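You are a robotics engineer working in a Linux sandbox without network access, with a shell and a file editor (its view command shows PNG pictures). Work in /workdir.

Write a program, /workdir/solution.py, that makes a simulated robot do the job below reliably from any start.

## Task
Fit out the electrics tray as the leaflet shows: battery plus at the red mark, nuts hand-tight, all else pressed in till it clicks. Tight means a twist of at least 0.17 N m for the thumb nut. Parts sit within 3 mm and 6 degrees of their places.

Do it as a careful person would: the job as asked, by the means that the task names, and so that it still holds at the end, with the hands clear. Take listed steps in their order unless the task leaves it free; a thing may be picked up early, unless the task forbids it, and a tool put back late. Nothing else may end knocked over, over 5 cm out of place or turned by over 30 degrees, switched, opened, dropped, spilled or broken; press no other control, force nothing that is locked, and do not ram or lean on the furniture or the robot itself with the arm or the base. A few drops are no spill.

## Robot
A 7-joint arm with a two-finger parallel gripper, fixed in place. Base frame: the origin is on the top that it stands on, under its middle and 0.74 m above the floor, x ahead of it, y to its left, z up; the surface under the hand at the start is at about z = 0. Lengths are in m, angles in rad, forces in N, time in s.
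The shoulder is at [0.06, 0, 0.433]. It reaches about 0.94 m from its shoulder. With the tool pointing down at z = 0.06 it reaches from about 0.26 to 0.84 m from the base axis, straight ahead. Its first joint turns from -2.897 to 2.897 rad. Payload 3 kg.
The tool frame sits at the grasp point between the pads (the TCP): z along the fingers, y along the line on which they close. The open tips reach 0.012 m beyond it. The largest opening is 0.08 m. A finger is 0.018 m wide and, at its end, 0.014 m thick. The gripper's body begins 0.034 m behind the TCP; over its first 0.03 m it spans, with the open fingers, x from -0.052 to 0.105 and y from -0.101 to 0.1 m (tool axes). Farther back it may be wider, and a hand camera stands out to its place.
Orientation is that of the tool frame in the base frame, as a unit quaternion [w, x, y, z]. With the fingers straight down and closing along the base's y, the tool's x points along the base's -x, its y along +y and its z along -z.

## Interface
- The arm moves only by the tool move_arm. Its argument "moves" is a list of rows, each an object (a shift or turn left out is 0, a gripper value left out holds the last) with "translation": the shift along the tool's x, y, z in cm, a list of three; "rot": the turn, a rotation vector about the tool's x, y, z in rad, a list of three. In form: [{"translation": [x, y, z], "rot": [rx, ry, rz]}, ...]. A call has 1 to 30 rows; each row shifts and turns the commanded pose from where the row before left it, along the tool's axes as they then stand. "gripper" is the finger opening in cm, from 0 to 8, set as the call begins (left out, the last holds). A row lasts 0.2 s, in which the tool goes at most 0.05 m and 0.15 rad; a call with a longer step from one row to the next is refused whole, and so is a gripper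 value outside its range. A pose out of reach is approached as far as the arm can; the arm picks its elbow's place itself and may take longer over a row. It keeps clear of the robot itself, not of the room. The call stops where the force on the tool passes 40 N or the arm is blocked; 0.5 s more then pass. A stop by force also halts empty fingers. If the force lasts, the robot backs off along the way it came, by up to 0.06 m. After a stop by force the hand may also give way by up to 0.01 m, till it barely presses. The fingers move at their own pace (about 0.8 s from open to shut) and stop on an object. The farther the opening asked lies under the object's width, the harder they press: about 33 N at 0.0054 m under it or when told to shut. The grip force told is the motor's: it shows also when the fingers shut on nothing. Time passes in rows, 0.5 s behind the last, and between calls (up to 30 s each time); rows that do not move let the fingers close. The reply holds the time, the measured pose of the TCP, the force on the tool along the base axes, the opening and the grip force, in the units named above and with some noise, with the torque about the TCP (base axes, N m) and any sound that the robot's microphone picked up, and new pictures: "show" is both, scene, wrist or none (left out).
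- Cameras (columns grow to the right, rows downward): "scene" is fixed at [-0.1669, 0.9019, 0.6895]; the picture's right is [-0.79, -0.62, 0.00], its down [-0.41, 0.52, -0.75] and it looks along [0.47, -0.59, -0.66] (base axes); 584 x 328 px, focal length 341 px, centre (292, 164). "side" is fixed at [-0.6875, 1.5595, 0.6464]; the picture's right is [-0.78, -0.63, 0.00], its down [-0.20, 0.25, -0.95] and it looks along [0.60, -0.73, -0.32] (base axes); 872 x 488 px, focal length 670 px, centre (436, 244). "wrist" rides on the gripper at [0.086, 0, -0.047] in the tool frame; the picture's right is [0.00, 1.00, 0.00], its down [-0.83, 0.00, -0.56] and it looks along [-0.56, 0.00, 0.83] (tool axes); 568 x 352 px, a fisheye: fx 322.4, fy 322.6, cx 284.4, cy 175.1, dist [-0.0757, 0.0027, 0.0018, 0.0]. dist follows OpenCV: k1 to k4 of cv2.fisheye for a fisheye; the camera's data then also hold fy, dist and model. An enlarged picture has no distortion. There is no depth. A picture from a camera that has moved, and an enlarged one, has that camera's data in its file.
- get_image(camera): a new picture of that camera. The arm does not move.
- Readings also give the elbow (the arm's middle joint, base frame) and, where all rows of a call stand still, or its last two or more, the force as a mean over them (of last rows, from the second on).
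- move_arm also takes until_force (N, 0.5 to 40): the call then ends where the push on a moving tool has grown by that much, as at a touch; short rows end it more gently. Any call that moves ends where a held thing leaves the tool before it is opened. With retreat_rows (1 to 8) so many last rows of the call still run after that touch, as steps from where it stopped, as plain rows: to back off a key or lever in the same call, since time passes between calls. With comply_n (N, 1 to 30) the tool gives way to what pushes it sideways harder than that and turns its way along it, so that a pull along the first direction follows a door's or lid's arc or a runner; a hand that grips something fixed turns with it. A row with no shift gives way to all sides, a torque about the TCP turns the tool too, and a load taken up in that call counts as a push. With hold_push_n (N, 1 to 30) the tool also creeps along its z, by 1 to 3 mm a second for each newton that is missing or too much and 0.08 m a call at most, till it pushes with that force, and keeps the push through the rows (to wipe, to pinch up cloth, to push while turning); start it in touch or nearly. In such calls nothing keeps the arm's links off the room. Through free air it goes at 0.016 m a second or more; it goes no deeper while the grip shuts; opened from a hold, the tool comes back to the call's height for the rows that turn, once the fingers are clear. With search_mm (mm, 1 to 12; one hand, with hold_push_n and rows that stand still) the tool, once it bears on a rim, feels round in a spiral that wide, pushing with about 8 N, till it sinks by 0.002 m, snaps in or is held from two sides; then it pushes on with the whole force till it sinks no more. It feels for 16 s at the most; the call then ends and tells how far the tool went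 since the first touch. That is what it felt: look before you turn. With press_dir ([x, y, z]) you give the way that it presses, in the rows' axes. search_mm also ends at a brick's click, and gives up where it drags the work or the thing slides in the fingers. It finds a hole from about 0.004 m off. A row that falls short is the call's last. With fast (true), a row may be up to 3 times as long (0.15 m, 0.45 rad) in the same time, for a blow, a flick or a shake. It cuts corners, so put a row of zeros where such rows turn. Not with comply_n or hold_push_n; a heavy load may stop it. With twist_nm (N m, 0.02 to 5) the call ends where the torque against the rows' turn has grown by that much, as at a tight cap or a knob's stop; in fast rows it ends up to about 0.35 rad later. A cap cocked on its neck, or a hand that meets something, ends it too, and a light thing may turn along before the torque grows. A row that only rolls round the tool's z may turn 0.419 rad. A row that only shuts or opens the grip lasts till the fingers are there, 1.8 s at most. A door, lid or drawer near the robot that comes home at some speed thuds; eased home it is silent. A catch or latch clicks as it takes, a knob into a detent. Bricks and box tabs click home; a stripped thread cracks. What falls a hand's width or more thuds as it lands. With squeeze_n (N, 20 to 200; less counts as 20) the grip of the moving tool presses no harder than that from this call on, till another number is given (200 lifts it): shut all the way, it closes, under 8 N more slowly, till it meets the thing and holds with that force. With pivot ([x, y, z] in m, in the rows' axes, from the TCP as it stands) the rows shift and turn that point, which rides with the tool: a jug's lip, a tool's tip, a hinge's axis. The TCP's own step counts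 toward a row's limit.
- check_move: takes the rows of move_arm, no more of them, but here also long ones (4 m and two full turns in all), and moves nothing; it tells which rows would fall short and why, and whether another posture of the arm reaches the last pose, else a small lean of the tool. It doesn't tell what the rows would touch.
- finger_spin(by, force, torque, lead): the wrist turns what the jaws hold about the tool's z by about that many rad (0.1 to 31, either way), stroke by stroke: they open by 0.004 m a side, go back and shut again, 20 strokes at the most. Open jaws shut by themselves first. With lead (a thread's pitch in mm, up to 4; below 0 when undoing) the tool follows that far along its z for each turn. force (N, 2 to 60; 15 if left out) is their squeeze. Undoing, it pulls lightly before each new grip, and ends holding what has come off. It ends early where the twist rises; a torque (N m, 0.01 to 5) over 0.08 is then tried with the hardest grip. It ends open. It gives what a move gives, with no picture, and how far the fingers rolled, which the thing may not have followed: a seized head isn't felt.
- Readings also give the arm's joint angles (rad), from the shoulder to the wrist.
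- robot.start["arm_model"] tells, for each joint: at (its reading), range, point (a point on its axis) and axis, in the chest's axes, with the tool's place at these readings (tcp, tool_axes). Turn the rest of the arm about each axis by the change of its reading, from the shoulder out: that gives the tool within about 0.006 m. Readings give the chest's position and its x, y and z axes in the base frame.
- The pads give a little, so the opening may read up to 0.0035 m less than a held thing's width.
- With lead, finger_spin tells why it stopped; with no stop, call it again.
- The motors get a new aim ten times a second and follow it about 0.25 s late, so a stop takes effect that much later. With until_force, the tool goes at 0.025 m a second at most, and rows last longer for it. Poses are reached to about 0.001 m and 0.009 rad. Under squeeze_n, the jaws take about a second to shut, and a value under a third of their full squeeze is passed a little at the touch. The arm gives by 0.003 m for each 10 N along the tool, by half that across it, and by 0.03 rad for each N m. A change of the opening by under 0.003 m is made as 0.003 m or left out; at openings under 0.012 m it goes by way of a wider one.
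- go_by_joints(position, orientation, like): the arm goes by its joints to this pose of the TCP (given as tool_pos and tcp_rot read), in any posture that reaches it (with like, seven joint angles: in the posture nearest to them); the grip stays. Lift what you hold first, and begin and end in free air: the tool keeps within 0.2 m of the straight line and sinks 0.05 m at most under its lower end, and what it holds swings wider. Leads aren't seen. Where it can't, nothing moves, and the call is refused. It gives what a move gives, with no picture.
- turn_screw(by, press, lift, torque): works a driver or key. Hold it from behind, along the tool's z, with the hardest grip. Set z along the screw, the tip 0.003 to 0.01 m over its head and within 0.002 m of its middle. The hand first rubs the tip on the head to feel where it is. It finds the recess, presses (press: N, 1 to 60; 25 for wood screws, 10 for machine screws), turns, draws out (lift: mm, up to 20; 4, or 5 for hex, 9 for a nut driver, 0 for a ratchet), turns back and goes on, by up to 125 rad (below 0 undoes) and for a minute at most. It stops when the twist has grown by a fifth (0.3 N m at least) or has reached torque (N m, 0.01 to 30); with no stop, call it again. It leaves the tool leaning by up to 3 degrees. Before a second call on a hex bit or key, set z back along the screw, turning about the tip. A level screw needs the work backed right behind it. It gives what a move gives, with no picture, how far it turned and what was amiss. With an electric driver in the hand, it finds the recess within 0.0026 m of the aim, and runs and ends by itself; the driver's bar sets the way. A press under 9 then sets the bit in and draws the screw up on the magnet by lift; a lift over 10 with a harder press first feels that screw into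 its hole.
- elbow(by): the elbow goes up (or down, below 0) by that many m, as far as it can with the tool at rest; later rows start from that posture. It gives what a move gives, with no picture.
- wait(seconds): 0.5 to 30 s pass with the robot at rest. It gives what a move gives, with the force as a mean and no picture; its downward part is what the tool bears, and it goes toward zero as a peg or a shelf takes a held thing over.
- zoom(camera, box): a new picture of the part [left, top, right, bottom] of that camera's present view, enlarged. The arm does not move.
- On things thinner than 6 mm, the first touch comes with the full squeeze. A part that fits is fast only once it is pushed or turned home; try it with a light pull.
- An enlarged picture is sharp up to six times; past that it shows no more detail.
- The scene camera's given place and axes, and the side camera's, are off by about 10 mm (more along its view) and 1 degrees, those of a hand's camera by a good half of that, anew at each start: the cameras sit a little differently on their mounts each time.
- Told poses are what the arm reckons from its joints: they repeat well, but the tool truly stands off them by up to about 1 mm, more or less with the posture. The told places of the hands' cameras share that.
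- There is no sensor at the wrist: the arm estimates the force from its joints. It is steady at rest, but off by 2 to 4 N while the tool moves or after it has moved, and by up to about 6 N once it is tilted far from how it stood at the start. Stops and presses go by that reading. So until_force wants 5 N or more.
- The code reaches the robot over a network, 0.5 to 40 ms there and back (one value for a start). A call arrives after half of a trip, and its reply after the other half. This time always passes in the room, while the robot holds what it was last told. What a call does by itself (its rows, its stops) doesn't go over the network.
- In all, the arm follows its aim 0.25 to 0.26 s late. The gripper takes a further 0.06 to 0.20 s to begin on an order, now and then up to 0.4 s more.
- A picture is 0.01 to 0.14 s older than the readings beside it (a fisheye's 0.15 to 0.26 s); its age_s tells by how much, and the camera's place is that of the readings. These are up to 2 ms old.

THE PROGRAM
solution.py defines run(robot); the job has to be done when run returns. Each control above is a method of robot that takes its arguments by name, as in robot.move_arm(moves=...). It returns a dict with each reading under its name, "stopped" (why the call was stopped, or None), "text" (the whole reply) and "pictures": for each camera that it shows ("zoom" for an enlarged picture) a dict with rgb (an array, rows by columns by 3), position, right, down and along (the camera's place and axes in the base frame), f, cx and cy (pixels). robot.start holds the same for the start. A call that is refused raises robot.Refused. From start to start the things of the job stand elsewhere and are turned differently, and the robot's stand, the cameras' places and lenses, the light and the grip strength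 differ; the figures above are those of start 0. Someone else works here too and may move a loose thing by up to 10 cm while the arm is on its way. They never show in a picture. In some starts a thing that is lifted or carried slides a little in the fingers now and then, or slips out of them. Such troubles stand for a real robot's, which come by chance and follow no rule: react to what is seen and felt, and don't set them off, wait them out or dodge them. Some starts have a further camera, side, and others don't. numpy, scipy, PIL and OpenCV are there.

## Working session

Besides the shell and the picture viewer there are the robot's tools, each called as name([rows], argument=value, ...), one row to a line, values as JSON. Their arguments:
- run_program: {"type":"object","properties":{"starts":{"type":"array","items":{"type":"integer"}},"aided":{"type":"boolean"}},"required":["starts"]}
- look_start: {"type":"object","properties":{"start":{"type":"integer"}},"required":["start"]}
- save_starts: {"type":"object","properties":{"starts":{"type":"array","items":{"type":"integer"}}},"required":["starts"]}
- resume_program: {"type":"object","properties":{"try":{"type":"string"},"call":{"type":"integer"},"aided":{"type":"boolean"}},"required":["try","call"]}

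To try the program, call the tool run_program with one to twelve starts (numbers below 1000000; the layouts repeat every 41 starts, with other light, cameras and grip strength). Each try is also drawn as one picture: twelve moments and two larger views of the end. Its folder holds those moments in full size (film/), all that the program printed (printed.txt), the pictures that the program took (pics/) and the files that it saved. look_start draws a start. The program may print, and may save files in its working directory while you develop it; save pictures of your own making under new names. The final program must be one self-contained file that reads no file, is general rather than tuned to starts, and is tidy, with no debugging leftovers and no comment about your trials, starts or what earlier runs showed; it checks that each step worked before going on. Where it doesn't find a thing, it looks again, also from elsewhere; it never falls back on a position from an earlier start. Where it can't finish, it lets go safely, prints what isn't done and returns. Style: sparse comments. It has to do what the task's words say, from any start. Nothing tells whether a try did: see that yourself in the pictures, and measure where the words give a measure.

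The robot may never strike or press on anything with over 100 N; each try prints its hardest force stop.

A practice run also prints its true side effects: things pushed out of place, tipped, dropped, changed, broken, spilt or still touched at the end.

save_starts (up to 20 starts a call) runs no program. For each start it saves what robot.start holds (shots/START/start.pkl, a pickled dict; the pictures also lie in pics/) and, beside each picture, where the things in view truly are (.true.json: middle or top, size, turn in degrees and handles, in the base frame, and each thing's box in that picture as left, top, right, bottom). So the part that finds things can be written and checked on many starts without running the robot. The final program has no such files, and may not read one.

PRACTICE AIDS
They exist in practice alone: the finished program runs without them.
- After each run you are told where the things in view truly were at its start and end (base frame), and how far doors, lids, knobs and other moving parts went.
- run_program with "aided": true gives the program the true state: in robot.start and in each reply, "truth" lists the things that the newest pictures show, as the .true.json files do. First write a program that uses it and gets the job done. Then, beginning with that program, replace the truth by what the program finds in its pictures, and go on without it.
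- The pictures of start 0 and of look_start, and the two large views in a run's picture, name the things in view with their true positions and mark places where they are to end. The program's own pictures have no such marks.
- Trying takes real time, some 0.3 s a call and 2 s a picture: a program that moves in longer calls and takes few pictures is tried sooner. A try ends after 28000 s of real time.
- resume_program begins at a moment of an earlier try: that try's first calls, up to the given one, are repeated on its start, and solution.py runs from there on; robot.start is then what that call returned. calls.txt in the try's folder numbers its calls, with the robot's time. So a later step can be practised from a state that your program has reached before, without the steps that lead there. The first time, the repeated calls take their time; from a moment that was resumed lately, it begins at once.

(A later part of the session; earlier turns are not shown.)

```bash
cd /workdir; cat src/40* src/45* src/47*
```

```text
# ---------------------------------------------------------------- the bench

BOARD_TOP, PLATE_TOP = 9.0, 25.0
FUSE_SOCKETS = [(-108 + 20 * i, -48, 12.1, 26.1, 35) for i in range(6)]
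SOCKETS = FUSE_SOCKETS + [(-100, 4, 37.2, 31.2, 40.6), (-35, 4, 37.2, 31.2, 40.6),
                          (95, -40, 29.1, 29.1, 37), (95, 58, 37.1, 21.1, 37)]
ROUND_SOCKET = (30, 4, 36, 40.5)
STUDS = [(-115, 67), (25, 67)]
STUD_TOP = 131.0
LABELS = [(x, -77, 16.5, 12.6) for x, *_ in FUSE_SOCKETS] + [(-120, 42, 22.4, 22.4)]
HOLDERS = ([(180 + 31 * i, -10, 13.8, 28, 18.2) for i in range(6)]
           + [(190, 50, 39.8, 33.8, 22.7), (255, 50, 39.8, 33.8, 22.7), (205, 115, 39.8, 23.8, 17), (300, 115, 32, 32, 17)])
ROUND_HOLDER = (320, 50, 38, 22.7)


def walls(x, y, w, d, top, foot, thick=3.0):
    boxes = Boxes()
    for s in (-0.5, 0.5):
        boxes += Boxes.block(thick, d, (foot, top), x + s * (w - thick), y)
        boxes += Boxes.block(w, thick, (foot, top), x, y + s * (d - thick))
    return boxes


def round_wall(x, y, d, top, foot):
    R = rot(2, around(12))
    return Boxes(pose(R[:, :, 0] * (d / 2 - 1.5) + (x, y, (top + foot) / 2), R), [(1.5, d / 7.5, (top - foot) / 2)] * 12)


GROUND = (Boxes.span((-570, 600), (-355, 445), (-40, 0))
          + Boxes.span((-360, 360), (-110, 160), (-5, BOARD_TOP))
          + Boxes.block(290, 200, (0, 18)) + Boxes.block(280, 190, (0, PLATE_TOP)))
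FITTINGS = sum([walls(*s, PLATE_TOP) for s in SOCKETS] + [walls(*h, BOARD_TOP) for h in HOLDERS]
               + [Boxes.block(6, 6, (PLATE_TOP, STUD_TOP), *s) for s in STUDS]
               + [Boxes.block(6, 30, (PLATE_TOP, 33), -58 + s, -48) for s in (-61, 61)]
               + [Boxes.block(6, 30, (BOARD_TOP, 16), -265 + s, 40) for s in (-45, 45)],
               Boxes.span((-360, 360), (152, 160), (0, 19.3)) + walls(-45, 58, 122, 47, 49, PLATE_TOP)
               + round_wall(*ROUND_SOCKET, PLATE_TOP) + round_wall(*ROUND_HOLDER, BOARD_TOP))
SOLID = GROUND + FITTINGS
ROOM = (Boxes(pose((0, 333.5, 119), rot(0, -0.524)), (213, 30, 156))
        + Boxes.span((-900, 900), (440, 600), (0, 1500)) + Boxes.span((600, 1100), (-360, 440), (0, 130)))
STAND = (Boxes.span((-260, 144), (-131, 216), (66, 98)) + Boxes.drum(190, (98, 250), 40, 0)
         + Boxes.drum(170, (250, 520), 60, 0) + Boxes.block(90, 90, (66, 1200), -170, 170))


def tray_shape(step):
    shape = Shape(step)
    for x, y, w, d, top in SOCKETS:
        shape.box(w, d, (PLATE_TOP, top), x, y)
    x, y, d, top = ROUND_SOCKET
    shape.turned([(d, PLATE_TOP), (d, top)], x, y)
    for x, y, w, d in LABELS:
        shape.patch(w, d, (x, y, PLATE_TOP))
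    return shape


def bench_shape():
    shape = tray_shape(6).box(720, 270, (0, BOARD_TOP), 0, 25, toned=False)
    for x, y, w, d, top in HOLDERS[:-1]:
        shape.box(w, d, (BOARD_TOP, top), x, y, toned=False)
    return shape


TRAY, ROUGH_TRAY, BENCH = tray_shape(4), tray_shape(9), bench_shape()
TRAY_MIDDLE = np.array([-10, -10, 30.0])
TRAY_CORNERS = np.array(list(itertools.product((-140, 130), (-95, 80), [30.0])))


def white_balance(views):
    bare = np.r_[grid(range(20, 66, 4), range(-85, -35, 4), [PLATE_TOP]), grid(range(60, 130, 4), range(-10, 20, 4), [PLATE_TOP])]
    grey = np.median([np.median(sample(view.rgb, view.project(bare)[:, None])[:, 0], 0) for view in views], 0)
    return (grey[1] / grey).astype(np.float32)


def tray_candidates(view, count=2):
    """Likely poses of the tray in a view from high above, best first."""
    grain = 4.0
    centre = view.middle()
    xs, ys = centre[0] + steps(700, grain), centre[1] + steps(700, grain)
    rgb, valid = view.plan(xs, ys, 30)
    image = tone(rgb.astype(np.float32), 'bright')
    image[~valid] = np.median(image[valid])
    image = cv2.GaussianBlur(image, (0, 0), 1.0)
    model = np.ones((440, 440), np.float32)
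    model[120:320, 75:365] = 0
    x, y, d, _ = ROUND_SOCKET
    cv2.circle(model, (220 + x, 220 + y), 17, 1.6, 3)
    for level, thickness, marks in ((1.6, 3, SOCKETS), (1.3, -1, LABELS)):
        for x, y, w, d, *_ in marks:
            a, b = (np.round(220 + np.array([x, y]) + s * np.array([w - 2, d - 2]) / 2).astype(int) for s in (-1, 1))
            cv2.rectangle(model, tuple(a.tolist()), tuple(b.tolist()), level, thickness)
    model = cv2.GaussianBlur(model, (0, 0), grain)
    X, Y = np.meshgrid(*[steps(184, grain)] * 2)
    found = []
    for yaw in around(120):
        uv = np.stack([X, Y], -1) @ rot(2, yaw)[:2, :2]
        mask = (abs(uv) < (157, 110)).all(-1)
        template = sample(model, uv + 220)
        template = ((template - template[mask].mean()) * mask).astype(np.float32)
        mask = mask.astype(np.float32)
        total, squares = (cv2.matchTemplate(v, mask, cv2.TM_CCORR) for v in (image, image ** 2))
        spread = np.sqrt(np.maximum(squares - total ** 2 / mask.sum(), 0.03 * mask.sum()))
        score = cv2.matchTemplate(image, template, cv2.TM_CCORR) / spread / np.linalg.norm(template)
        i, j = np.unravel_index(score.argmax(), score.shape)
        found.append((score[i, j], pose((xs[j + len(X) // 2], ys[i + len(X) // 2], 0), rot(2, yaw))))
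    best = []
    for score, T in sorted(found, key=lambda item: -item[0]):
        if all(abs(T - other)[:3, :3].max() > 0.3 for _, other in best):
            best.append((score, T))
    return [T for _, T in best[:count]]


def tray_in(view, T, reach=21, blockers=Boxes()):
    """The tray's pose near T in one view, and the share of its edges that the picture confirms."""
    centre = carry(T, [TRAY_MIDDLE])[0]
    patch = Patch(view, centre, 170, 'bright', 0.5, blockers)
    sight = unit(centre - view.eye)
    for slack, far, turn in ((3, reach, 0.06), (1.5, 3, 0.015)):
        poses = np.array([moved(T, np.r_[sight * depth, 0, 0, yaw], TRAY_MIDDLE)
                          for yaw in steps(turn, slack / 150) for depth in steps(far * 0.8, 2 * slack)])
        shifts = grid(steps(far, slack), steps(far, slack), [0])
        scores = patch.sweep(ROUGH_TRAY, poses, shifts, slack)
        i, j = np.unravel_index(scores.argmax(), scores.shape)
        T = shifted(poses[i], shifts[j])
    T = fit(TRAY, [patch], T, [8, 8, 8, 0.02, 0.02, 0.02], (2.5, 1.5, 1, 0.6), TRAY_MIDDLE)
    good, due = support(TRAY, [patch], T)
    return T, good / max(due, 300)


# ---------------------------------------------------------------- the parts

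def fuse_shape(shape):
    shape.box(4.6, 19, (7, 19))
    for y in (-4.7, 4.7):
        shape.box(0.8, 5.5, (0, 7), 0, y, toned=False, weight=1.5)
    return shape


def relay_shape(shape):
    shape.box(30, 24, (11, 38), fillet=0.6)
    for x, y in grid((-8, 8), (-7, 7)):
        shape.box(6.3, 0.8, (0, 11), x, y, toned=False, weight=0.7)
    return shape.strokes((-9, 0, 38), (9, 0, 38), EYE[1], UP, 8, 45)


def flasher_shape(shape):
    shape.turned([(28.2, 11), (28.2, 40), (24.2, 42)])
    for x, y in grid((-5.3, 5.3), (-7, 7)):
        shape.box(6, 0.8, (0, 11), x, y, toned=False)
    return shape


def regulator_shape(shape):
    shape.box(22, 22, (0, 14), fillet=0.6).box(41.6, 41.6, (14, 38))
    for y in (-12, 12):
        shape.strokes((-14, y, 38), (14, y, 38), EYE[1], UP, 9, 35)
    for side in (-1, 1):
        shape.strokes((-14, 20.8 * side, 32), (14, 20.8 * side, 32), UP, side * EYE[1], 9, 30)
        shape.strokes((20.8 * side, -16, 26), (20.8 * side, 16, 26), EYE[1], side * EYE[0], 5, 20)
    return shape


def ignition_shape(shape):
    return shape.box(51.8, 22.2, (14, 54), fillet=1.5).box(30, 14, (0, 14), toned=False, fillet=0.6)


def battery_shape(shape):
    shape.box(113, 38, (0, 85), fillet=1.5)
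    for x in (-40, 40):
        shape.ring(16, 85.5, x, -9, weight=2).turned([(8, 85.5), (8, 93)], x, -9)
    shape.face(rot(2, around(6))[:, :, 0] * 6.2 + (-40, -9, 85.5), UP, 2000, False)
    return shape


def bar_shape(shape):
    shape.box(158, 14, (0, 4)).box(48, 14, (4, 12))
    for x, (z, facing) in itertools.product((-70, 70), ((0, -1), (4, 1))):
        shape.ring(7.5, z, x, 0, facing, weight=2)
    return shape


def nut_shape(shape):
    return shape.turned([(24.5, 0), (24.5, 15)]).ring(7, 15).ring(7, 0, facing=-1)


def cap_shape(shape):
    shape.circle(7.8, 10, 0, 0, (1, 0), (1, 0), shape.MARK, False)
    return shape.turned([(15.6, 0), (15.6, 13.7), (13.6, 15)]).ring(9, 0, facing=-1, weight=2)


def cover_shape(shape):
    return shape.box(132, 34, (0, 22.6))


def sphere_points(n):
    z, a = 1 - (2 * np.arange(n) + 1) / n, np.arange(n) * PI * (3 - np.sqrt(5))
    return rot(2, a) @ rot(1, np.arccos(z))


class Kind:
    """A sort of part. Its fold tells how many turns about its z axis look alike; 0 is round."""

    def __init__(self, name, colour, build, boxes, fold=2, sides=(0, PI / 2), accent='grey'):
        self.name, self.colour, self.accent, self.boxes, self.fold = name, colour, accent, boxes, fold
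        self.corners = boxes.corners()
        self.centre = boxes.T[0, :3, 3]
        self.core = boxes.h[0]
        self.radius = norm(self.corners - self.centre).max()
        self.slack = np.clip(self.radius / 8, 2, 4)
        girth = 0.8 * np.sort(self.core)[1]
        self.shape = build(Shape(np.clip(self.radius / 9, 2, 4), girth))
        self.rough = build(Shape(np.clip(self.radius / 3.2, 4, 12), girth))
        self.rests = np.array([EYE, rot(0, PI)] + [rot(0, PI / 2) @ rot(2, side) for side in sides])
        turns = around(4 * int(1.2 * self.radius / self.slack + 1))
        self.rolls = turns[:len(turns) // fold if fold else 1]
        self.resting = np.concatenate([rot(2, self.rolls if i < 2 else turns) @ R for i, R in enumerate(self.rests)])

    def leaning(self):
        rolls = around(24)[:24 // self.fold if self.fold else 1]
        return (sphere_points(150)[:, None] @ rot(2, rolls)).reshape(-1, 3, 3)

    def placed(self, R, middle):
        return pose(middle - R @ self.centre, R)

    def middle(self, T):
        return carry(T, [self.centre])[..., 0, :]

    def lowest(self, T):
        return carry(T, self.corners)[..., 2].min(-1)


FUSE_BOXES = Boxes.block(5, 19, (7, 19)) + Boxes.block(1, 15, (0, 7))
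FUSES = {amps: Kind('%d A fuse' % amps, colour, fuse_shape, FUSE_BOXES)
         for amps, colour in ((5, 'orange'), (10, 'red'), (15, 'blue'), (20, 'yellow'), (30, 'green'))}
RELAY = Kind('relay', 'black', relay_shape, Boxes.block(30, 24, (11, 38)) + Boxes.block(23, 1, (0, 11), 0, -7)
             + Boxes.block(23, 1, (0, 11), 0, 7))
FLASHER = Kind('flasher', 'orange', flasher_shape, Boxes.drum(28, (11, 42)) + Boxes.drum(19, (0, 11)),
               sides=around(8)[:4])
REGULATOR = Kind('regulator', 'grey', regulator_shape, Boxes.block(42, 42, (14, 38)) + Boxes.block(22, 22, (0, 14)))
IGNITION = Kind('ignition unit', 'blue', ignition_shape, Boxes.block(52, 22, (14, 54)) + Boxes.block(30, 14, (0, 14)))
BATTERY = Kind('battery', 'grey', battery_shape, Boxes.block(113, 38, (0, 85)) + Boxes.block(8, 8, (85, 94), -40, -9)
               + Boxes.block(8, 8, (85, 94), 40, -9), 1, around(4), 'red')
BAR = Kind('bar', 'brass', bar_shape, Boxes.block(48, 14, (0, 12)) + Boxes.block(158, 14, (0, 4)), sides=[0])
NUT = Kind('thumb nut', 'brass', nut_shape, Boxes.drum(24.5, (0, 15)), 0, [0])
RED_CAP, BLACK_CAP = (Kind(name + ' cap', colour, cap_shape, Boxes.drum(16, (0, 15)), 0, [0])
                      for name, colour in (('red', 'red'), ('black', 'black')))
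COVER = Kind('fuse cover', 'grey', cover_shape, Boxes.block(132, 34, (0, 23)), sides=[0])


# ---------------------------------------------------------------- finding parts in pictures

TABLE = (-530, 530, -260, 232)
PRINTED = sum([Boxes.block(w + 3, d + 3, (24, 26), x, y) for x, y, w, d in LABELS], Boxes())


class Find:
    """A pose of a part, and how well the pictures bear it out."""

    def __init__(self, kind, T, patches, resting):
        if kind is NUT and T[2, 2] < 0:
            T = T @ pose(2 * kind.centre, rot(0, PI))
        self.kind, self.T, self.resting = kind, T, resting
        good, due = support(kind.shape, patches, T)
        self.share = good / max(due, 0.25 * kind.radius * len(patches), 3 * kind.radius)
        sunk = -clearance(kind.boxes, T, SOLID).min()
        self.score = (good - 0.45 * due) / kind.radius + 0.03 * due / kind.radius * resting * (1 + 0.7 * T[2, 2]) - max(sunk - 1.5, 0)


def ground_level(xy):
    xy = np.asarray(xy)[..., None, :2]
    inside = (abs(xy - GROUND.T[:, :2, 3]) <= GROUND.h[:, :2]).all(-1)
    return (inside * (GROUND.T[:, 2, 3] + GROUND.h[:, 2])).max(-1)


def level_with(kind, T):
    """T turned onto the nearest face that the part can rest on, and the angle that this takes."""
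    ups = kind.rests[:, 2]
    if kind.fold == 0 or kind is FLASHER:
        ups = np.array([UP, -UP, unit(T[2, :3] * (1, 1, 0))])
    else:
        ups = np.r_[ups, -ups]
    up = T[:3, :3] @ ups[(ups @ T[2, :3]).argmax()]
    angle = angle_between(up, UP)
    return moved(T, np.r_[0, 0, 0, unit(np.cross(up, UP)) * angle], kind.centre), angle


def refine(kind, patches, T, resting, reach=None):
    reach = reach or 1.2 * kind.slack
    turn = reach / kind.radius
    spread = [reach, reach, 0.5, 1e-5, 1e-5, turn] if resting else [reach] * 3 + [2 * turn] * 3
    for reaches in ((reach, 0.7 * reach), (max(0.45 * reach, 1), 0.9, 0.7)):
        T = fit(kind.shape, patches, T, spread, reaches, kind.centre)
    return Find(kind, T, patches, resting)


def settle(kind, patches, T, reach=None):
    """The best pose near T: free, or at rest on a face."""
    free = refine(kind, patches, T, False, reach)
    flat, angle = level_with(kind, free.T)
    if angle > 0.2:
        return free
    low, level = kind.lowest(flat), ground_level(kind.middle(flat))
    flat = shifted(flat, UP * (level - low) * (abs(level - low) < 2.5))
    return max(free, refine(kind, patches, flat, True, 1.5), key=lambda find: find.score)


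def patches_round(kind, views, centre, radius, blockers):
    probes = centre + grid((-1, 1), (-1, 1), [0]) * min(radius, 15)
    blockers = blockers.near(centre, radius + 90)
    views = [view for view in views if view.holds(view.project(probes)).sum() > 2]
    return [Patch(view, centre, radius + 6, kind.colour, 0.3 + kind.radius / 250, blockers, kind.accent) for view in views]


def colour_votes(kind, views, points, ignored):
    """How much of the part's colour the views show round each point."""
    total, count = np.zeros(points.shape[:-1]), np.zeros(points.shape[:-1])
    for view in views:
        k = min(1, norm(view.middle() - view.eye) / view.f)
        uv = view.project(points)
        if not view.holds(uv).any():
            continue
        small = cv2.resize(view.rgb, None, fx=k, fy=k, interpolation=cv2.INTER_AREA) * view.gains
        valid = cv2.resize(view.valid, small.shape[1::-1], interpolation=cv2.INTER_NEAREST)
        for corners in carry(inv(view.T), (ignored + view.blockers).corners()).reshape(-1, 8, 3):
            if corners[:, 2].min() > 5:
                cv2.fillConvexPoly(valid, cv2.convexHull((view.pixel(corners) * k).astype(np.int32)), 0)
        maps = np.dstack([belief(tone(small, kind.colour.replace('black', 'grey'))) * valid, valid]).astype(np.float32)
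        maps = cv2.GaussianBlur(maps, (0, 0), 0.45 * np.sort(kind.core)[1])
        votes = np.array([sample(maps, layer) for layer in (uv + 0.5) * k - 0.5]) * view.holds(uv)[..., None]
        total += votes[..., 0]
        count += votes[..., 1]
    return total / (count + 0.25)


def best_few(kind, patches, rotations, middles, count):
    """The best-supported combinations of a rotation and a place for the part's middle."""
    centre = middles.mean(0)
    poses = kind.placed(rotations[0], centre + rotations[1][:, None] * UP)
    scores = sum(patch.sweep(kind.rough, poses, middles - centre, kind.slack) for patch in patches)
    where, tops = scores.argmax(1), scores.max(1)
    poses = shifted(poses, middles[where] - centre)
    probes = carry(poses, [kind.centre - UP * kind.radius, kind.centre + UP * kind.radius])
    across = poses[:, :3, 0] * (kind.fold > 0)
    chosen = []
    while len(chosen) < count and tops.max() > 0:
        i = tops.argmax()
        chosen.append(poses[i])
        aligned = across @ across[i] if kind.fold == 1 else abs(across @ across[i])
        tops[(norm(probes - probes[i]).max(1) < 0.55 * kind.radius) & (aligned >= 0.85 * aligned[i])] = 0
    return chosen


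def search(kind, views, region, known, ignored):
    """The best pose of a part of this kind in the region, or None."""
    x0, x1, y0, y1 = region
    X, Y = np.meshgrid(np.arange(x0, x1, kind.slack), np.arange(y0, y1, kind.slack))
    floor = np.dstack([X, Y, ground_level(np.dstack([X, Y]))])
    heights = -kind.lowest(kind.placed(kind.resting, np.zeros(3)))
    levels = np.arange(heights.min(), heights.max() + 8, 1.5 * kind.slack)
    ignored = ignored + known + (Boxes(GROUND.T[2], GROUND.h[2] + (0, 0, 14)) if kind.colour not in HUES else PRINTED)
    votes = colour_votes(kind, views, floor + UP * levels[:, None, None, None], ignored)
    count, labels = cv2.connectedComponents((votes.max(0) > 0.3).astype(np.uint8))
    clusters = sorted((labels == i for i in range(1, count)), key=lambda mask: -np.sort(votes.max(0)[mask])[-12:].sum())
    best = None
    for mask in clusters[:6]:
        mask = mask & (votes.max(0) > 0.6 * votes.max(0)[mask].max())
        places = floor[cv2.dilate(mask.astype(np.uint8), np.ones((3, 3), np.uint8)) > 0]
        centre = places.mean(0) + UP * levels.mean()
        patches = patches_round(kind, views, centre, norm(places - places.mean(0)).max() + kind.radius, FITTINGS + known)
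        if not patches:
            continue
        lifted = np.concatenate([places + UP * lift for lift in ((0, 7) if kind is BAR else (0,))])
        finds = [refine(kind, patches, T, True) for T in best_few(kind, patches, (kind.resting, heights), lifted, 4)]
        if finds:
            finds.append(settle(kind, patches, max(finds, key=lambda find: find.score).T))
        if not finds or max(finds, key=lambda find: find.score).share < 0.75:
            inside = votes[:, mask]
            k, n = np.unravel_index(np.argsort(-inside.ravel())[:60], inside.shape)
            rotations = kind.leaning()
            finds += [settle(kind, patches, T) for T in
                      best_few(kind, patches, (rotations, np.zeros(len(rotations))), floor[mask][n] + UP * levels[k, None], 5)]
        finds = [find for find in finds if clearance(kind.boxes, find.T, known).min() > -3]
        best = max(finds + [best] * (best is not None), key=lambda find: find.score, default=None)
        if best and best.share > 0.8:
            break
    return best
```

```bash
cd /workdir; cat src/50*; cat dev/build.sh dev/off.py dev/mock.py dev/dims.py dev/det.py dev/show.py dev/collect.py
```

```text
# ---------------------------------------------------------------- moving about and looking

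class Station:
    """The arm and its camera at the bench."""

    def __init__(self, robot):
        self.robot = robot
        self.arm = Arm(robot)
        self.joints = self.arm.joints
        self.lens = robot.start['pictures']['wrist']
        self.mount = inv(self.arm.told) @ View([self.lens], None, 0).mount
        self.correction = np.eye(4)
        self.fixed = STAND
        self.loose = Boxes()
        self.load = Boxes()

    def obstacles(self):
        return self.fixed + self.loose

    def arm_clearance(self, q, obstacles=None):
        centres, radii = self.joints.balls(q)
        obstacles = self.obstacles() if obstacles is None else obstacles
        return (obstacles.distance(carry(self.arm.base, centres)).min(-1) - radii).min(-1)

    def posture(self, T, also=(), obstacles=None, margin=12):
        """The easiest clear posture at T from which the other poses can be reached, and its strain."""
        to_base = inv(self.arm.base)
        q = self.joints.postures(to_base @ T)
        strain = self.joints.strain(q)
        for _ in range(5):
            if not len(q) or strain.min() > 3:
                break
            best = strain.argmin()
            way = [q[best]]
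            for other in also:
                way.append(self.joints.follow(way[-1], to_base @ other))
                if way[-1] is None or self.joints.slack(way[-1]) < 0.04:
                    break
            else:
                if self.arm_clearance(np.array(way), obstacles).min() > margin:
                    return way[-1], float(self.joints.strain(np.array(way)).max())
            keep = abs(q - q[best]).max(1) > 0.35
            q, strain = q[keep], strain[keep]
        return None, np.inf

    def way_is_clear(self, a, b, margin):
        q = a + np.linspace(0, 1, 6 + int(12 * abs(b - a).max()))[:, None] * (b - a)
        T = self.arm.base @ self.joints.forward(q)
        movers = fingers(self.arm.width, self.arm.width) + HAND + self.load
        gaps = clearance(movers, T, self.obstacles(), margin).min(1)
        links = self.arm_clearance(q)
        p = T[:, :3, 3]
        ends = np.minimum(gaps[0] + 0.15 * norm(p - p[0]), gaps[-1] + 0.15 * norm(p - p[-1]))
        return bool((gaps >= np.minimum(ends, margin) - 0.5).all() and links.min() >= min(links[0], links[-1], margin) - 3)

    def raised(self, q, height):
        T = self.arm.base @ self.joints.forward(q)
        if T[2, 3] >= height:
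            return q
        outward = unit((T[:3, 3] - self.arm.base[:3, 3]) * (1, 1, 0))
        for out in (0, 50, 110, -60):
            up = self.joints.follow(q, inv(self.arm.base) @ shifted(T, UP * (height - T[2, 3]) + outward * out))
            if up is not None and self.joints.slack(up) > 0.02:
                return up
        return q

    def travel(self, T, q=None):
        """Goes through free air to T, as low as is safe."""
        q = self.posture(T)[0] if q is None else q
        if q is None:
            raise Trouble('a place is out of reach')
        stops = [self.arm.q, q]
        if not self.way_is_clear(*stops, 22):
            ends = stops + [(self.arm.q + q) / 2]
            stops += [self.raised(end, height) for end in ends for height in (110, 150, 200, 280, 380)]
            stops += [np.r_[end[0], 0, 0, 2.1, end[4:]] for end in ends] + [np.r_[end[0], 0, 0, 2.1, 0, 1, end[6]] for end in ends]
        stops = np.array(stops)
        lengths = abs(stops[:, None] - stops).max(-1) + 0.5
        checked = set()
        while True:
            before = dijkstra(lengths, indices=1, return_predecessors=True)[1]
            if before[0] < 0:
                raise Trouble('no clear way to a place')
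            way = [0]
            while way[-1] != 1:
                way.append(before[way[-1]])
            for leg in zip(way, way[1:]):
                if leg not in checked and not self.way_is_clear(*stops[list(leg)], 22):
                    lengths[leg] = lengths[leg[::-1]] = 0
                    break
                checked.add(leg)
            else:
                for i in way[1:-1]:
                    self.arm.swing(stops[i])
                return self.arm.swing(q, T)

    def camera(self, T):
        return T @ self.mount @ self.correction

    def zoom(self, boxes):
        self.arm.rest()
        pictures = [self.robot.zoom(camera='wrist', box=box)['pictures']['zoom'] for box in boxes]
        return self.register(View(pictures, self.arm.told, self.arm.width))

    def register(self, view):
        view.T = self.arm.base @ view.mount @ self.correction
        view.blockers = fingers(view.opening, view.opening).at(self.arm.base @ view.told)
        return view

    def shoot(self, points, grain=0.5):
        """A view that takes in the points, with pixels of at most about grain mm."""
        p = carry(inv(self.camera(self.arm.T)), points)
        xy = np.clip(p[:, :2] / np.maximum(p[:, 2:], 10), (-0.7, -0.58), (0.7, 0.5))
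        lo, extent = xy.min(0), np.maximum(np.ptp(xy, axis=0), 0.05)
        counts = np.ceil(extent / (540 * grain / max(p[:, 2].mean(), 40)))
        half = max(0.525 * (extent / counts).max(), 0.14)
        boxes = []
        for tile in grid(*map(range, counts.astype(int))):
            corners = lo + extent * (tile + 0.5) / counts + half * grid((-1, 1), (-1, 1))
            theta = np.arctan(norm(corners))
            radius = theta * (1 + self.lens['dist'][0] * theta ** 2) * self.lens['f']
            uv = unit(corners) * radius[:, None] + (self.lens['cx'], self.lens['cy'])
            u, v = np.clip(uv, 0, self.lens['rgb'].shape[1::-1]).round().T
            boxes.append([int(u[:2].max()), int(v[::2].max()), int(u[2:].min()), int(v[1::2].min())])
        return self.zoom(boxes)

    def viewpoint(self, target, distance, bearing, slant=0.55, freedom=0.8):
        """A clear pose from which the camera sees the target from about this bearing and slant."""
        turn, lower, above, far = grid(steps(freedom, 0.2), (0, -0.15, 0.2), (0.15, 0, 0.3), (1, 1.25, 1.55, 2)).T
        R = tool(bearing + turn + PI, 0.6 - slant - lower - above)
        sight = (rot(2, bearing + turn) @ rot(1, slant + lower))[:, :, 2]
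        eyes = target + sight * (distance * far)[:, None]
        T = pose(eyes - R @ self.mount[:3, 3], R)
        cost = abs(turn) + 1.5 * abs(lower) + 2 * abs(above - 0.15) + 1.5 * (far - 1)
        obstacles = self.obstacles()
        movers = fingers(self.arm.width, self.arm.width) + HAND + self.load
        cost += 9 * (clearance(movers, T, obstacles, 25).min(1) < 25)
        cost += 2 * obstacles.hide(target + sight * 22, eyes)
        best = (8, None, None)
        for i in np.argsort(cost):
            if cost[i] >= best[0]:
                break
            q, strain = self.posture(T[i], margin=25)
            best = min(best, (cost[i] + strain, T[i], q), key=lambda item: item[0])
        if best[1] is None:
            raise Trouble('no place to look from')
        return best[1:]

    def find_tray(self):
        def overlook(azimuth):
            T = pose(rot(2, azimuth) @ (390, 0, 400), tool(azimuth, 0.45))
            self.arm.swing(self.posture(T)[0], T)

        if self.arm.T[2, 3] < 330:
            self.arm.nudge(UP * (330 - self.arm.T[2, 3]))
        for azimuth in (0.2, 0.9, -0.6, -1.4, 1.6):
            overlook(azimuth)
            for T in tray_candidates(self.zoom([[0, 0, *self.lens['rgb'].shape[1::-1]]])):
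                if 250 < norm(T[:2, 3]) < 700 and T[0, 3] > 0:
                    overlook(np.arctan2(T[1, 3], T[0, 3]))
                    T, share = tray_in(self.shoot(carry(T, TRAY_CORNERS), 1), T)
                    if share > 0.4:
                        return self.set_board(T)
        raise Trouble('the tray was not found')

    def set_board(self, T):
        """T is the board's pose in the robot's frame."""
        middle = carry(T, [TRAY_MIDDLE])[0]
        R = rot(2, np.arctan2(T[1, 0], T[0, 0]))
        self.arm.base = inv(pose((middle - R @ TRAY_MIDDLE) * (1, 1, 0), R))
        self.stand = STAND.at(self.arm.base)
        self.fixed = GROUND + FITTINGS + ROOM + self.stand

    def survey(self):
        """Views of the whole bench, from both sides."""
        views = []
        for x, bearing in ((-330, 0), (-330, PI), (0, PI), (0, 0), (330, PI), (330, 0)):
            try:
                self.travel(*self.viewpoint(np.array([x, 20.0, 10]), 400, bearing, 0.45))
            except Trouble:
                continue
            views.append(self.shoot(grid((x - 200, x + 200), (-230, 245), [10]), 0.55))
        return views

    def calibrate(self):
        """Finds the camera's true place on the hand and the board's on the table; returns the views taken."""
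        views, trays = [], []
        for bearing in (-PI / 2, PI, PI / 2, 0, 2.4, -0.8, 0.8, -2.4):
            aside = rot(2, bearing)[:, 1] * 70 * (-1) ** len(views)
            try:
                self.travel(*self.viewpoint(TRAY_MIDDLE + aside, 280, bearing, 0.45, 0.4))
            except Trouble:
                continue
            view = self.shoot(TRAY_CORNERS)
            T, share = tray_in(view, np.eye(4))
            if share > 0.4:
                views.append(view)
                trays.append(inv(view.T) @ T)
            if len(views) == 4:
                break
        if len(views) < 3:
            raise Trouble('the tray could not be measured')

        def board(x):
            return pose((x[6], x[7], 0), rot(2, x[8]))

        def place(x):
            return inv(self.arm.base @ np.array([view.mount for view in views]) @ moved(np.eye(4), x)) @ board(x)

        def adopt(x):
            self.correction = moved(np.eye(4), x)
            self.set_board(inv(self.arm.base) @ board(x))
            for view in views:
                self.register(view)
            x[6:] = 0

        spread = np.array([6, 6, 12, 0.015, 0.015, 0.015, 30, 30, 0.1])
        probes = TRAY_MIDDLE + grid((-90, 90), (-50, 50), [0])
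        x = np.zeros(9)
        for _ in range(3):
            miss = [carry(place(x + d), probes).ravel() for d in np.r_[[0 * x], np.diag(spread * 1e-3)]]
            J, r = np.transpose(miss[1:] - miss[0]) * 1e3, miss[0] - carry(np.array(trays), probes).ravel()
            x += np.linalg.solve(J.T @ J + np.eye(9), -J.T @ r - x / spread) * spread
        adopt(x)
        views += self.survey()
        patches = [Patch(view, view.middle(), 600, 'bright') for view in views]
        adopt(align(BENCH, patches, place, spread, (5, 4, 3, 2, 1.5, 1, 0.7), x))
        return views
#!/bin/bash
# build.sh [extra files]: src/*.py + extras -> solution.py
cd /workdir; cat src/[0-9]*.py "$@" > solution.py; python3 -c "import ast;ast.parse(open('solution.py').read())"
# offline helpers: exec the src, unpack views
import pickle, glob, time, sys
import numpy as np, cv2
def load_src():
    code=''.join(open(f).read() for f in sorted(glob.glob('/workdir/src/[0-9]*.py')))
    open('/workdir/dev/_all.py','w').write(code)
load_src()
sys.path.insert(0,'/workdir/dev')
from _all import *
import _all
def unpack(d):
    v=View.__new__(View); v.__dict__.update(d)
    v.rgb=cv2.imdecode(d['rgb'],1); v.valid=cv2.imdecode(d['valid'],0); v.blockers=Boxes(); v.gains=d.get('gains',np.ones(3,np.float32)); return v
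def load(path):
    D=pickle.load(open(path+'/data.pkl','rb')); D['views']=[unpack(v) for v in D['views']]; return D
def save(name,rgb): cv2.imwrite('/workdir/viz/'+name+'.png',np.ascontiguousarray(np.clip(rgb,0,255).astype(np.uint8)[...,::-1]))
# kinematic mock of the robot for planner tests
from off import *
POSES=dict(A=(285,280,-90),B=(235,380,-90),C=(470,68,-135),D=(285,380,-90),E=(285,180,-90),F=(400,-4,-135),G=(380,-235,180),H=(380,-285,180))
LAY=dict(A=[0,8,11,14,18,28,39,20],B=[1,4,9,34],C=[2,7,10,13,15,22,26],D=[3,5,23,24,31,33,37],E=[6,16,21,25,29,38,40],F=[12,19,30],G=[17,32,27,35],H=[36])
def board_of(s):
    k=[k for k in LAY if s%41 in LAY[k]][0]; x,y,a=POSES[k]; return pose((x,y,0),rot(2,np.radians(a)))
class Mock:
    class Refused(Exception): pass
    def __init__(s,start=0):
        s.start=pickle.load(open('/workdir/shots/%d/start.pkl'%start,'rb'))
        s.J=Joints(s.start); s.q=np.array(s.start['joint angles']); s.w=0.08; s.log=[]
    def reply(s):
        T=s.J.forward(s.q); x,y,z,w=Rotation.from_matrix(T[:3,:3]).as_quat()
        return {'tcp_rot':[w,x,y,z],'tool_pos':T[:3,3]/1000,'joint angles':s.q,'grip_width':s.w,'ft_force':[0,0,0],'text':'','stopped':None}
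    def go_by_joints(s,position,orientation,like):
        s.log.append(('j',round(float(abs(s.q-like).max()),1))); s.q=np.array(like); return s.reply()
    def wait(s,seconds): return s.reply()
    def move_arm(s,moves,gripper=None,**k):
        if gripper is not None: s.w=gripper/100
        T=s.J.forward(s.q)
        for m in moves:
            T=T@pose(np.array(m.get('translation',[0,0,0]))*10,spin(m.get('rot',[0,0,0])))
            q=s.J.follow(s.q,T)
            if q is None or s.J.slack(q)<0: s.log.append(('short',)); r=s.reply(); r['text']='fell short'; return r
            s.q=q
        s.log.append(('l',)); return s.reply()
def station(start):
    S=Station(Mock(start)); S.set_board(board_of(start)); return S
from mock import *
np.set_printoptions(precision=2,suppress=True,linewidth=170)
def draw(img,view,shape,T,colour=(0,255,0),off=(0,0),k=1):
    M=inv(view.T)@T; shown,rim=shape.seen_from(inv(M)[:3,3]); idx=np.nonzero(shown)[0]
    idx=idx[shape.kind[idx]!=4]; pa=Patch.__new__(Patch); pa.view=view; p,n,_=pa.outline(shape,M,idx,rim[idx])
    for u in (view.pixel(p)-off+0.5)*k-0.5:
        if abs(u).max()<1e4: cv2.circle(img,(int(round(u[0]*16)),int(round(u[1]*16))),12,colour,-1,cv2.LINE_AA,4)
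def crop(view,centre,radius,size,shapes=()):
    m=carry(inv(view.T),[centre])[0]; h=radius*view.f/m[2]; lo=view.pixel(m)-h; k=size/2/h
    img=cv2.warpAffine(view.rgb,np.c_[np.eye(2)*k,(0.5-lo)*k-0.5],(size,size),flags=cv2.INTER_CUBIC)
    for shape,T in shapes: draw(img,view,shape,T,off=lo,k=k)
    return img
def fit_dims(build,x,items,spread=1.5,reaches=(2,1.5,1,0.7),refit=None):
    """items: list of [patches,T]"""
    x=np.array(x,float); n=len(x)
    for reach in reaches:
        shape=build(x); D=[]
        for j in range(n):
            y=x.copy(); y[j]+=1e-4; s2=build(y)
            if len(s2.p)!=len(shape.p): y[j]-=2e-4; s2=build(y); D.append((s2.p-shape.p)/-1e-4)
            else: D.append((s2.p-shape.p)/1e-4)
        D=np.array(D); A=np.eye(n)/spread**2; b=np.zeros(n)
        for it in items:
            if refit is not None: it[1]=refit(shape,it[0],it[1],reach)
            patches,T=it[:2]; Js=[];rs=[];ws=[]
            for pa in patches:
                M=inv(pa.view.T)@T; m=pa.marks(shape,M,reach)
                if not m: continue
                f=lambda p,M=M:((pa.pixel(carry(M,p))*m['n']).sum(1)-m['at'])*m['mm']
                r=f(m['p']); J=[(f(m['p']+D[j][m['index']]*1e-3)-r)*1e3 for j in range(n)]
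                if refit is not None: J+=[(f(m['p'],inv(pa.view.T)@moved(T,np.r_[d,0,0,0,0][:6]*1e-3 if k<2 else np.r_[0,0,0,0,0,1e-4],np.zeros(3)))-r)*1e3 for k,d in enumerate(np.eye(3)[:,:2])]
                Js.append(np.transpose(J)); rs.append(r); ws.append(m['quality']*m['weight']/(1+(r/(0.35*reach))**2)**1.5)
            if not Js: continue
            J,r,w=np.vstack(Js),np.concatenate(rs),np.concatenate(ws); H=J.T*w@J; g=J.T*w@r
            if refit is not None:
                K=H[:n,n:]@np.linalg.inv(H[n:,n:]+1e-3*np.eye(3)); g=g[:n]-K@g[n:]; H=H[:n,:n]-K@H[n:,:n]
            A+=H; b+=g
        x-=np.linalg.solve(A,b)*1.3
    return x
def runs():
    R={}
    for p in sorted(glob.glob('/workdir/runs/*/data.pkl')):
        if int(p.split('/')[-2][:3])>=28: R[int(p.split('start')[1].split('/')[0])]=p[:-9]
    return R
def recal(D,start,shape,true_yaw=True):
    views=[v for v,t in zip(D['views'],D['tags']) if t!='find']
    base=D['base']; corr=D['corr']; zero=np.zeros(3)
    mounts=base@np.array([v.mount for v in views])
    for v in views: v.T=base@v.mount@corr; v.blockers=fingers(v.opening,v.opening).at(base@v.told)
    board=lambda x:pose((x[6],x[7],0),rot(2,x[8]))
    place=lambda x:inv(mounts@moved(np.eye(4),x,zero))@board(x)
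    x=np.r_[corr[:3,3],spin_of(corr[:3,:3]),0,0,0]
    patches=[Patch(v,v.on_level(np.array(v.rgb.shape[1::-1])/2,20)[0],600,'bright',0.3) for v in views]
    x=align(shape,patches,place,[6,6,12,.015,.015,.015,30,30,.1],(9,9,7,7,5,4,3,2,1.5,1,0.7),x)
    D['corr']=moved(np.eye(4),x,zero); D['base']=inv(board(x))@base
    for v in views: v.T=D['base']@v.mount@D['corr']; v.blockers=fingers(v.opening,v.opening).at(D['base']@v.told)
    B=inv(D['base']); Bt=board_of(start)
    print(start,(B-Bt)[:2,3],np.degrees(spin_of(B[:3,:3]@Bt[:3,:3].T)[2]).round(2),x[:3],x[3:6]*1000)
    return views,patches
import os
SHORT={'scooter battery':'battery','hold-down bar':'bar','five amp fuse':'fuse5','ten amp fuse':'fuse10','fifteen amp fuse':'fuse15','twenty amp fuse':'fuse20','thirty amp fuse':'fuse30','thumb nut':'nut','terminal cap':'cap','square relay':'relay','ignition unit':'ignition','finned regulator':'regulator','round flasher':'flasher','fuse cover':'cover'}
def truth_of(D,start):
    out={}; B=inv(board_of(start))
    for L in D['truth']:
        for l in L:
            for t in l:
                if t['name'] not in SHORT: continue
                c=carry(B,[np.array(t['centre'])*1000])[0]
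                if not any(k[0]==t['name'] and norm(c-o['c'])<4 for k,o in out.items()):
                    out[t['name'],tuple(t['centre'])]=dict(name=SHORT[t['name']],c=c,yaw=np.radians(t['yaw'])+np.arctan2(B[1,0],B[0,0]),tilt=t['tilt'],ft=np.array(t['foot_top_z'])*1000)
    return list(out.values())
def data(start):
    D=load(runs()[start]); f='/workdir/dev/cal_%d.pkl'%start
    if not os.path.exists(f):
        recal(D,start,BENCH); pickle.dump((D['base'],D['corr']),open(f,'wb'))
    D['base'],D['corr']=pickle.load(open(f,'rb'))
    views=[v for v,t in zip(D['views'],D['tags']) if t!='find']
    for v in views: v.T=D['base']@v.mount@D['corr']; v.blockers=fingers(v.opening,v.opening).at(D['base']@v.told)
    g=white_balance(views[:4])
    for v in views:
        v.gains=g
        pa=Patch(v,v.middle(),600,'bright'); v.T=inv(fit(BENCH,[pa],np.eye(4),[.7,.7,.7,.002,.002,.002],(1.5,1,.7),v.middle()))@v.T
    return views,truth_of(D,start)
def seen(views,c):
    return [v for v in views if v.holds(v.project(c+grid((-15,15),(-15,15),[0]))).all() and not v.blockers.hide(c[None],v.eye)[0]]
from dims import *
ORDER=[('battery',BATTERY),('cover',COVER),('ignition',IGNITION),('flasher',FLASHER),('regulator',REGULATOR),('relay',RELAY),('relay',RELAY),('bar',BAR),('nut',NUT),('nut',NUT),('cap',RED_CAP),('cap',BLACK_CAP)]+[('fuse%d'%a,FUSES[a]) for a in (30,15,10,10,20,5)]
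def detect(st,verbose=True):
    views,tr=data(st); known=Boxes(); out=[]; msg=[]; t00=time.time()
    ign=Boxes(ROOM.T[0],ROOM.h[0]+(0,-22,0))+STAND.at(inv(board_of(st)))
    for name,kind in ORDER:
        t0=time.time(); f=search(kind,views[4:],TABLE,known,ign); dt=time.time()-t0
        if f is None: msg.append('%s NONE'%name); out.append((name,None,0,0)); continue
        known+=kind.boxes.at(f.T); out.append((name,f.T,f.share,f.resting))
        c=carry(f.T,[(kind.corners.min(0)+kind.corners.max(0))/2])[0]; tilt=np.degrees(angle_between(f.T[:3,2],UP))
        ts=[t for t in tr if t['name']==name]; m='%s %.2f %.1fs'%(name,f.share,dt); bad=f.share<0.6
        if ts:
            t=min(ts,key=lambda t:norm(t['c']-c)); e=c-t['c']; et=tilt-t['tilt']
            if norm(e)>2.2 or abs(et)>7: bad=True
            m+=' e%s tilt %d/%d'%(e.round(1),tilt,t['tilt'])
        if bad or verbose: msg.append(m)
    print(st,'%.0fs'%(time.time()-t00),*msg,sep='\n   ' if verbose else ' | ',flush=True)
    pickle.dump(out,open('det_%d.pkl'%st,'wb'))
def kind_of(i): return ORDER[i][1]
if __name__=='__main__':
    for st in sys.argv[2:]: detect(int(st),sys.argv[1]=='v')
from det import *
# show.py start:index ...
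ims=[]
for a in sys.argv[1:]:
    st,i=map(int,a.split(':')); views,tr=data(st); name,T,share,rest=pickle.load(open('det_%d.pkl'%st,'rb'))[i]; kind=ORDER[i][1]; c=kind.middle(T)
    vs=seen(views[4:],c); vs=sorted(vs,key=lambda v:v.eye[0]); 
    for v in (vs[0],vs[-1]):
        im=crop(v,c,kind.radius*1.15+3,300); im=np.clip(im*1.3,0,255).astype(np.uint8); m=carry(inv(v.T),[c])[0]; h=(kind.radius*1.15+3)*v.f/m[2]
        draw(im,v,kind.shape,T,off=v.pixel(m)-h,k=150/h); cv2.putText(im,'%s %s %.2f'%(a,name,share),(2,14),0,0.5,(255,255,255)); ims.append(im)
ims+=[ims[0]*0]*(-len(ims)%4)
save('a',np.vstack([np.hstack(ims[i:i+4]) for i in range(0,len(ims),4)]))
import pickle,time
def keep(name,obj): pickle.dump(obj,open(name+'.pkl','wb'))
def pack(v):
    d=dict(v.__dict__); d['rgb']=cv2.imencode('.png',v.rgb)[1]; d['valid']=cv2.imencode('.png',v.valid)[1]; d.pop('blockers'); return d
def run(robot):
    t0=time.time(); TR={}
    zoom=robot.zoom
    class R:
        def __getattr__(s,k): return getattr(robot,k)
        def zoom(s,**k):
            r=zoom(**k); TR['last']=r.get('truth',[]); TR.setdefault('all',[]).append(TR['last']); return r
    S=Station(R()); out=dict(views=[],tags=[],truth=[])
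    shoot=S.zoom; tag=['find']
    def rec(b):
        TR['all']=[]; v=shoot(b); out['views'].append(v); out['tags'].append(tag[0]); out['truth'].append(TR['all']); return v
    S.zoom=rec
    try:
        S.find_tray()
        S.loose=Boxes.span((-500,500),(-200,230),(0,110))
        tag[0]='cal'; S.calibrate(); B=inv(S.arm.base)
        print('cal',B[:3,3].round(1),np.degrees(np.arctan2(B[1,0],B[0,0])).round(2),S.correction[:3,3].round(1),spin_of(S.correction[:3,:3]).round(4),round(time.time()-t0))
    finally:
        out['views']=[pack(v) for v in out['views']]; out['base']=S.arm.base; out['corr']=S.correction; out['start']={k:v for k,v in robot.start.items() if k!='pictures'}
        keep('data',out)
```

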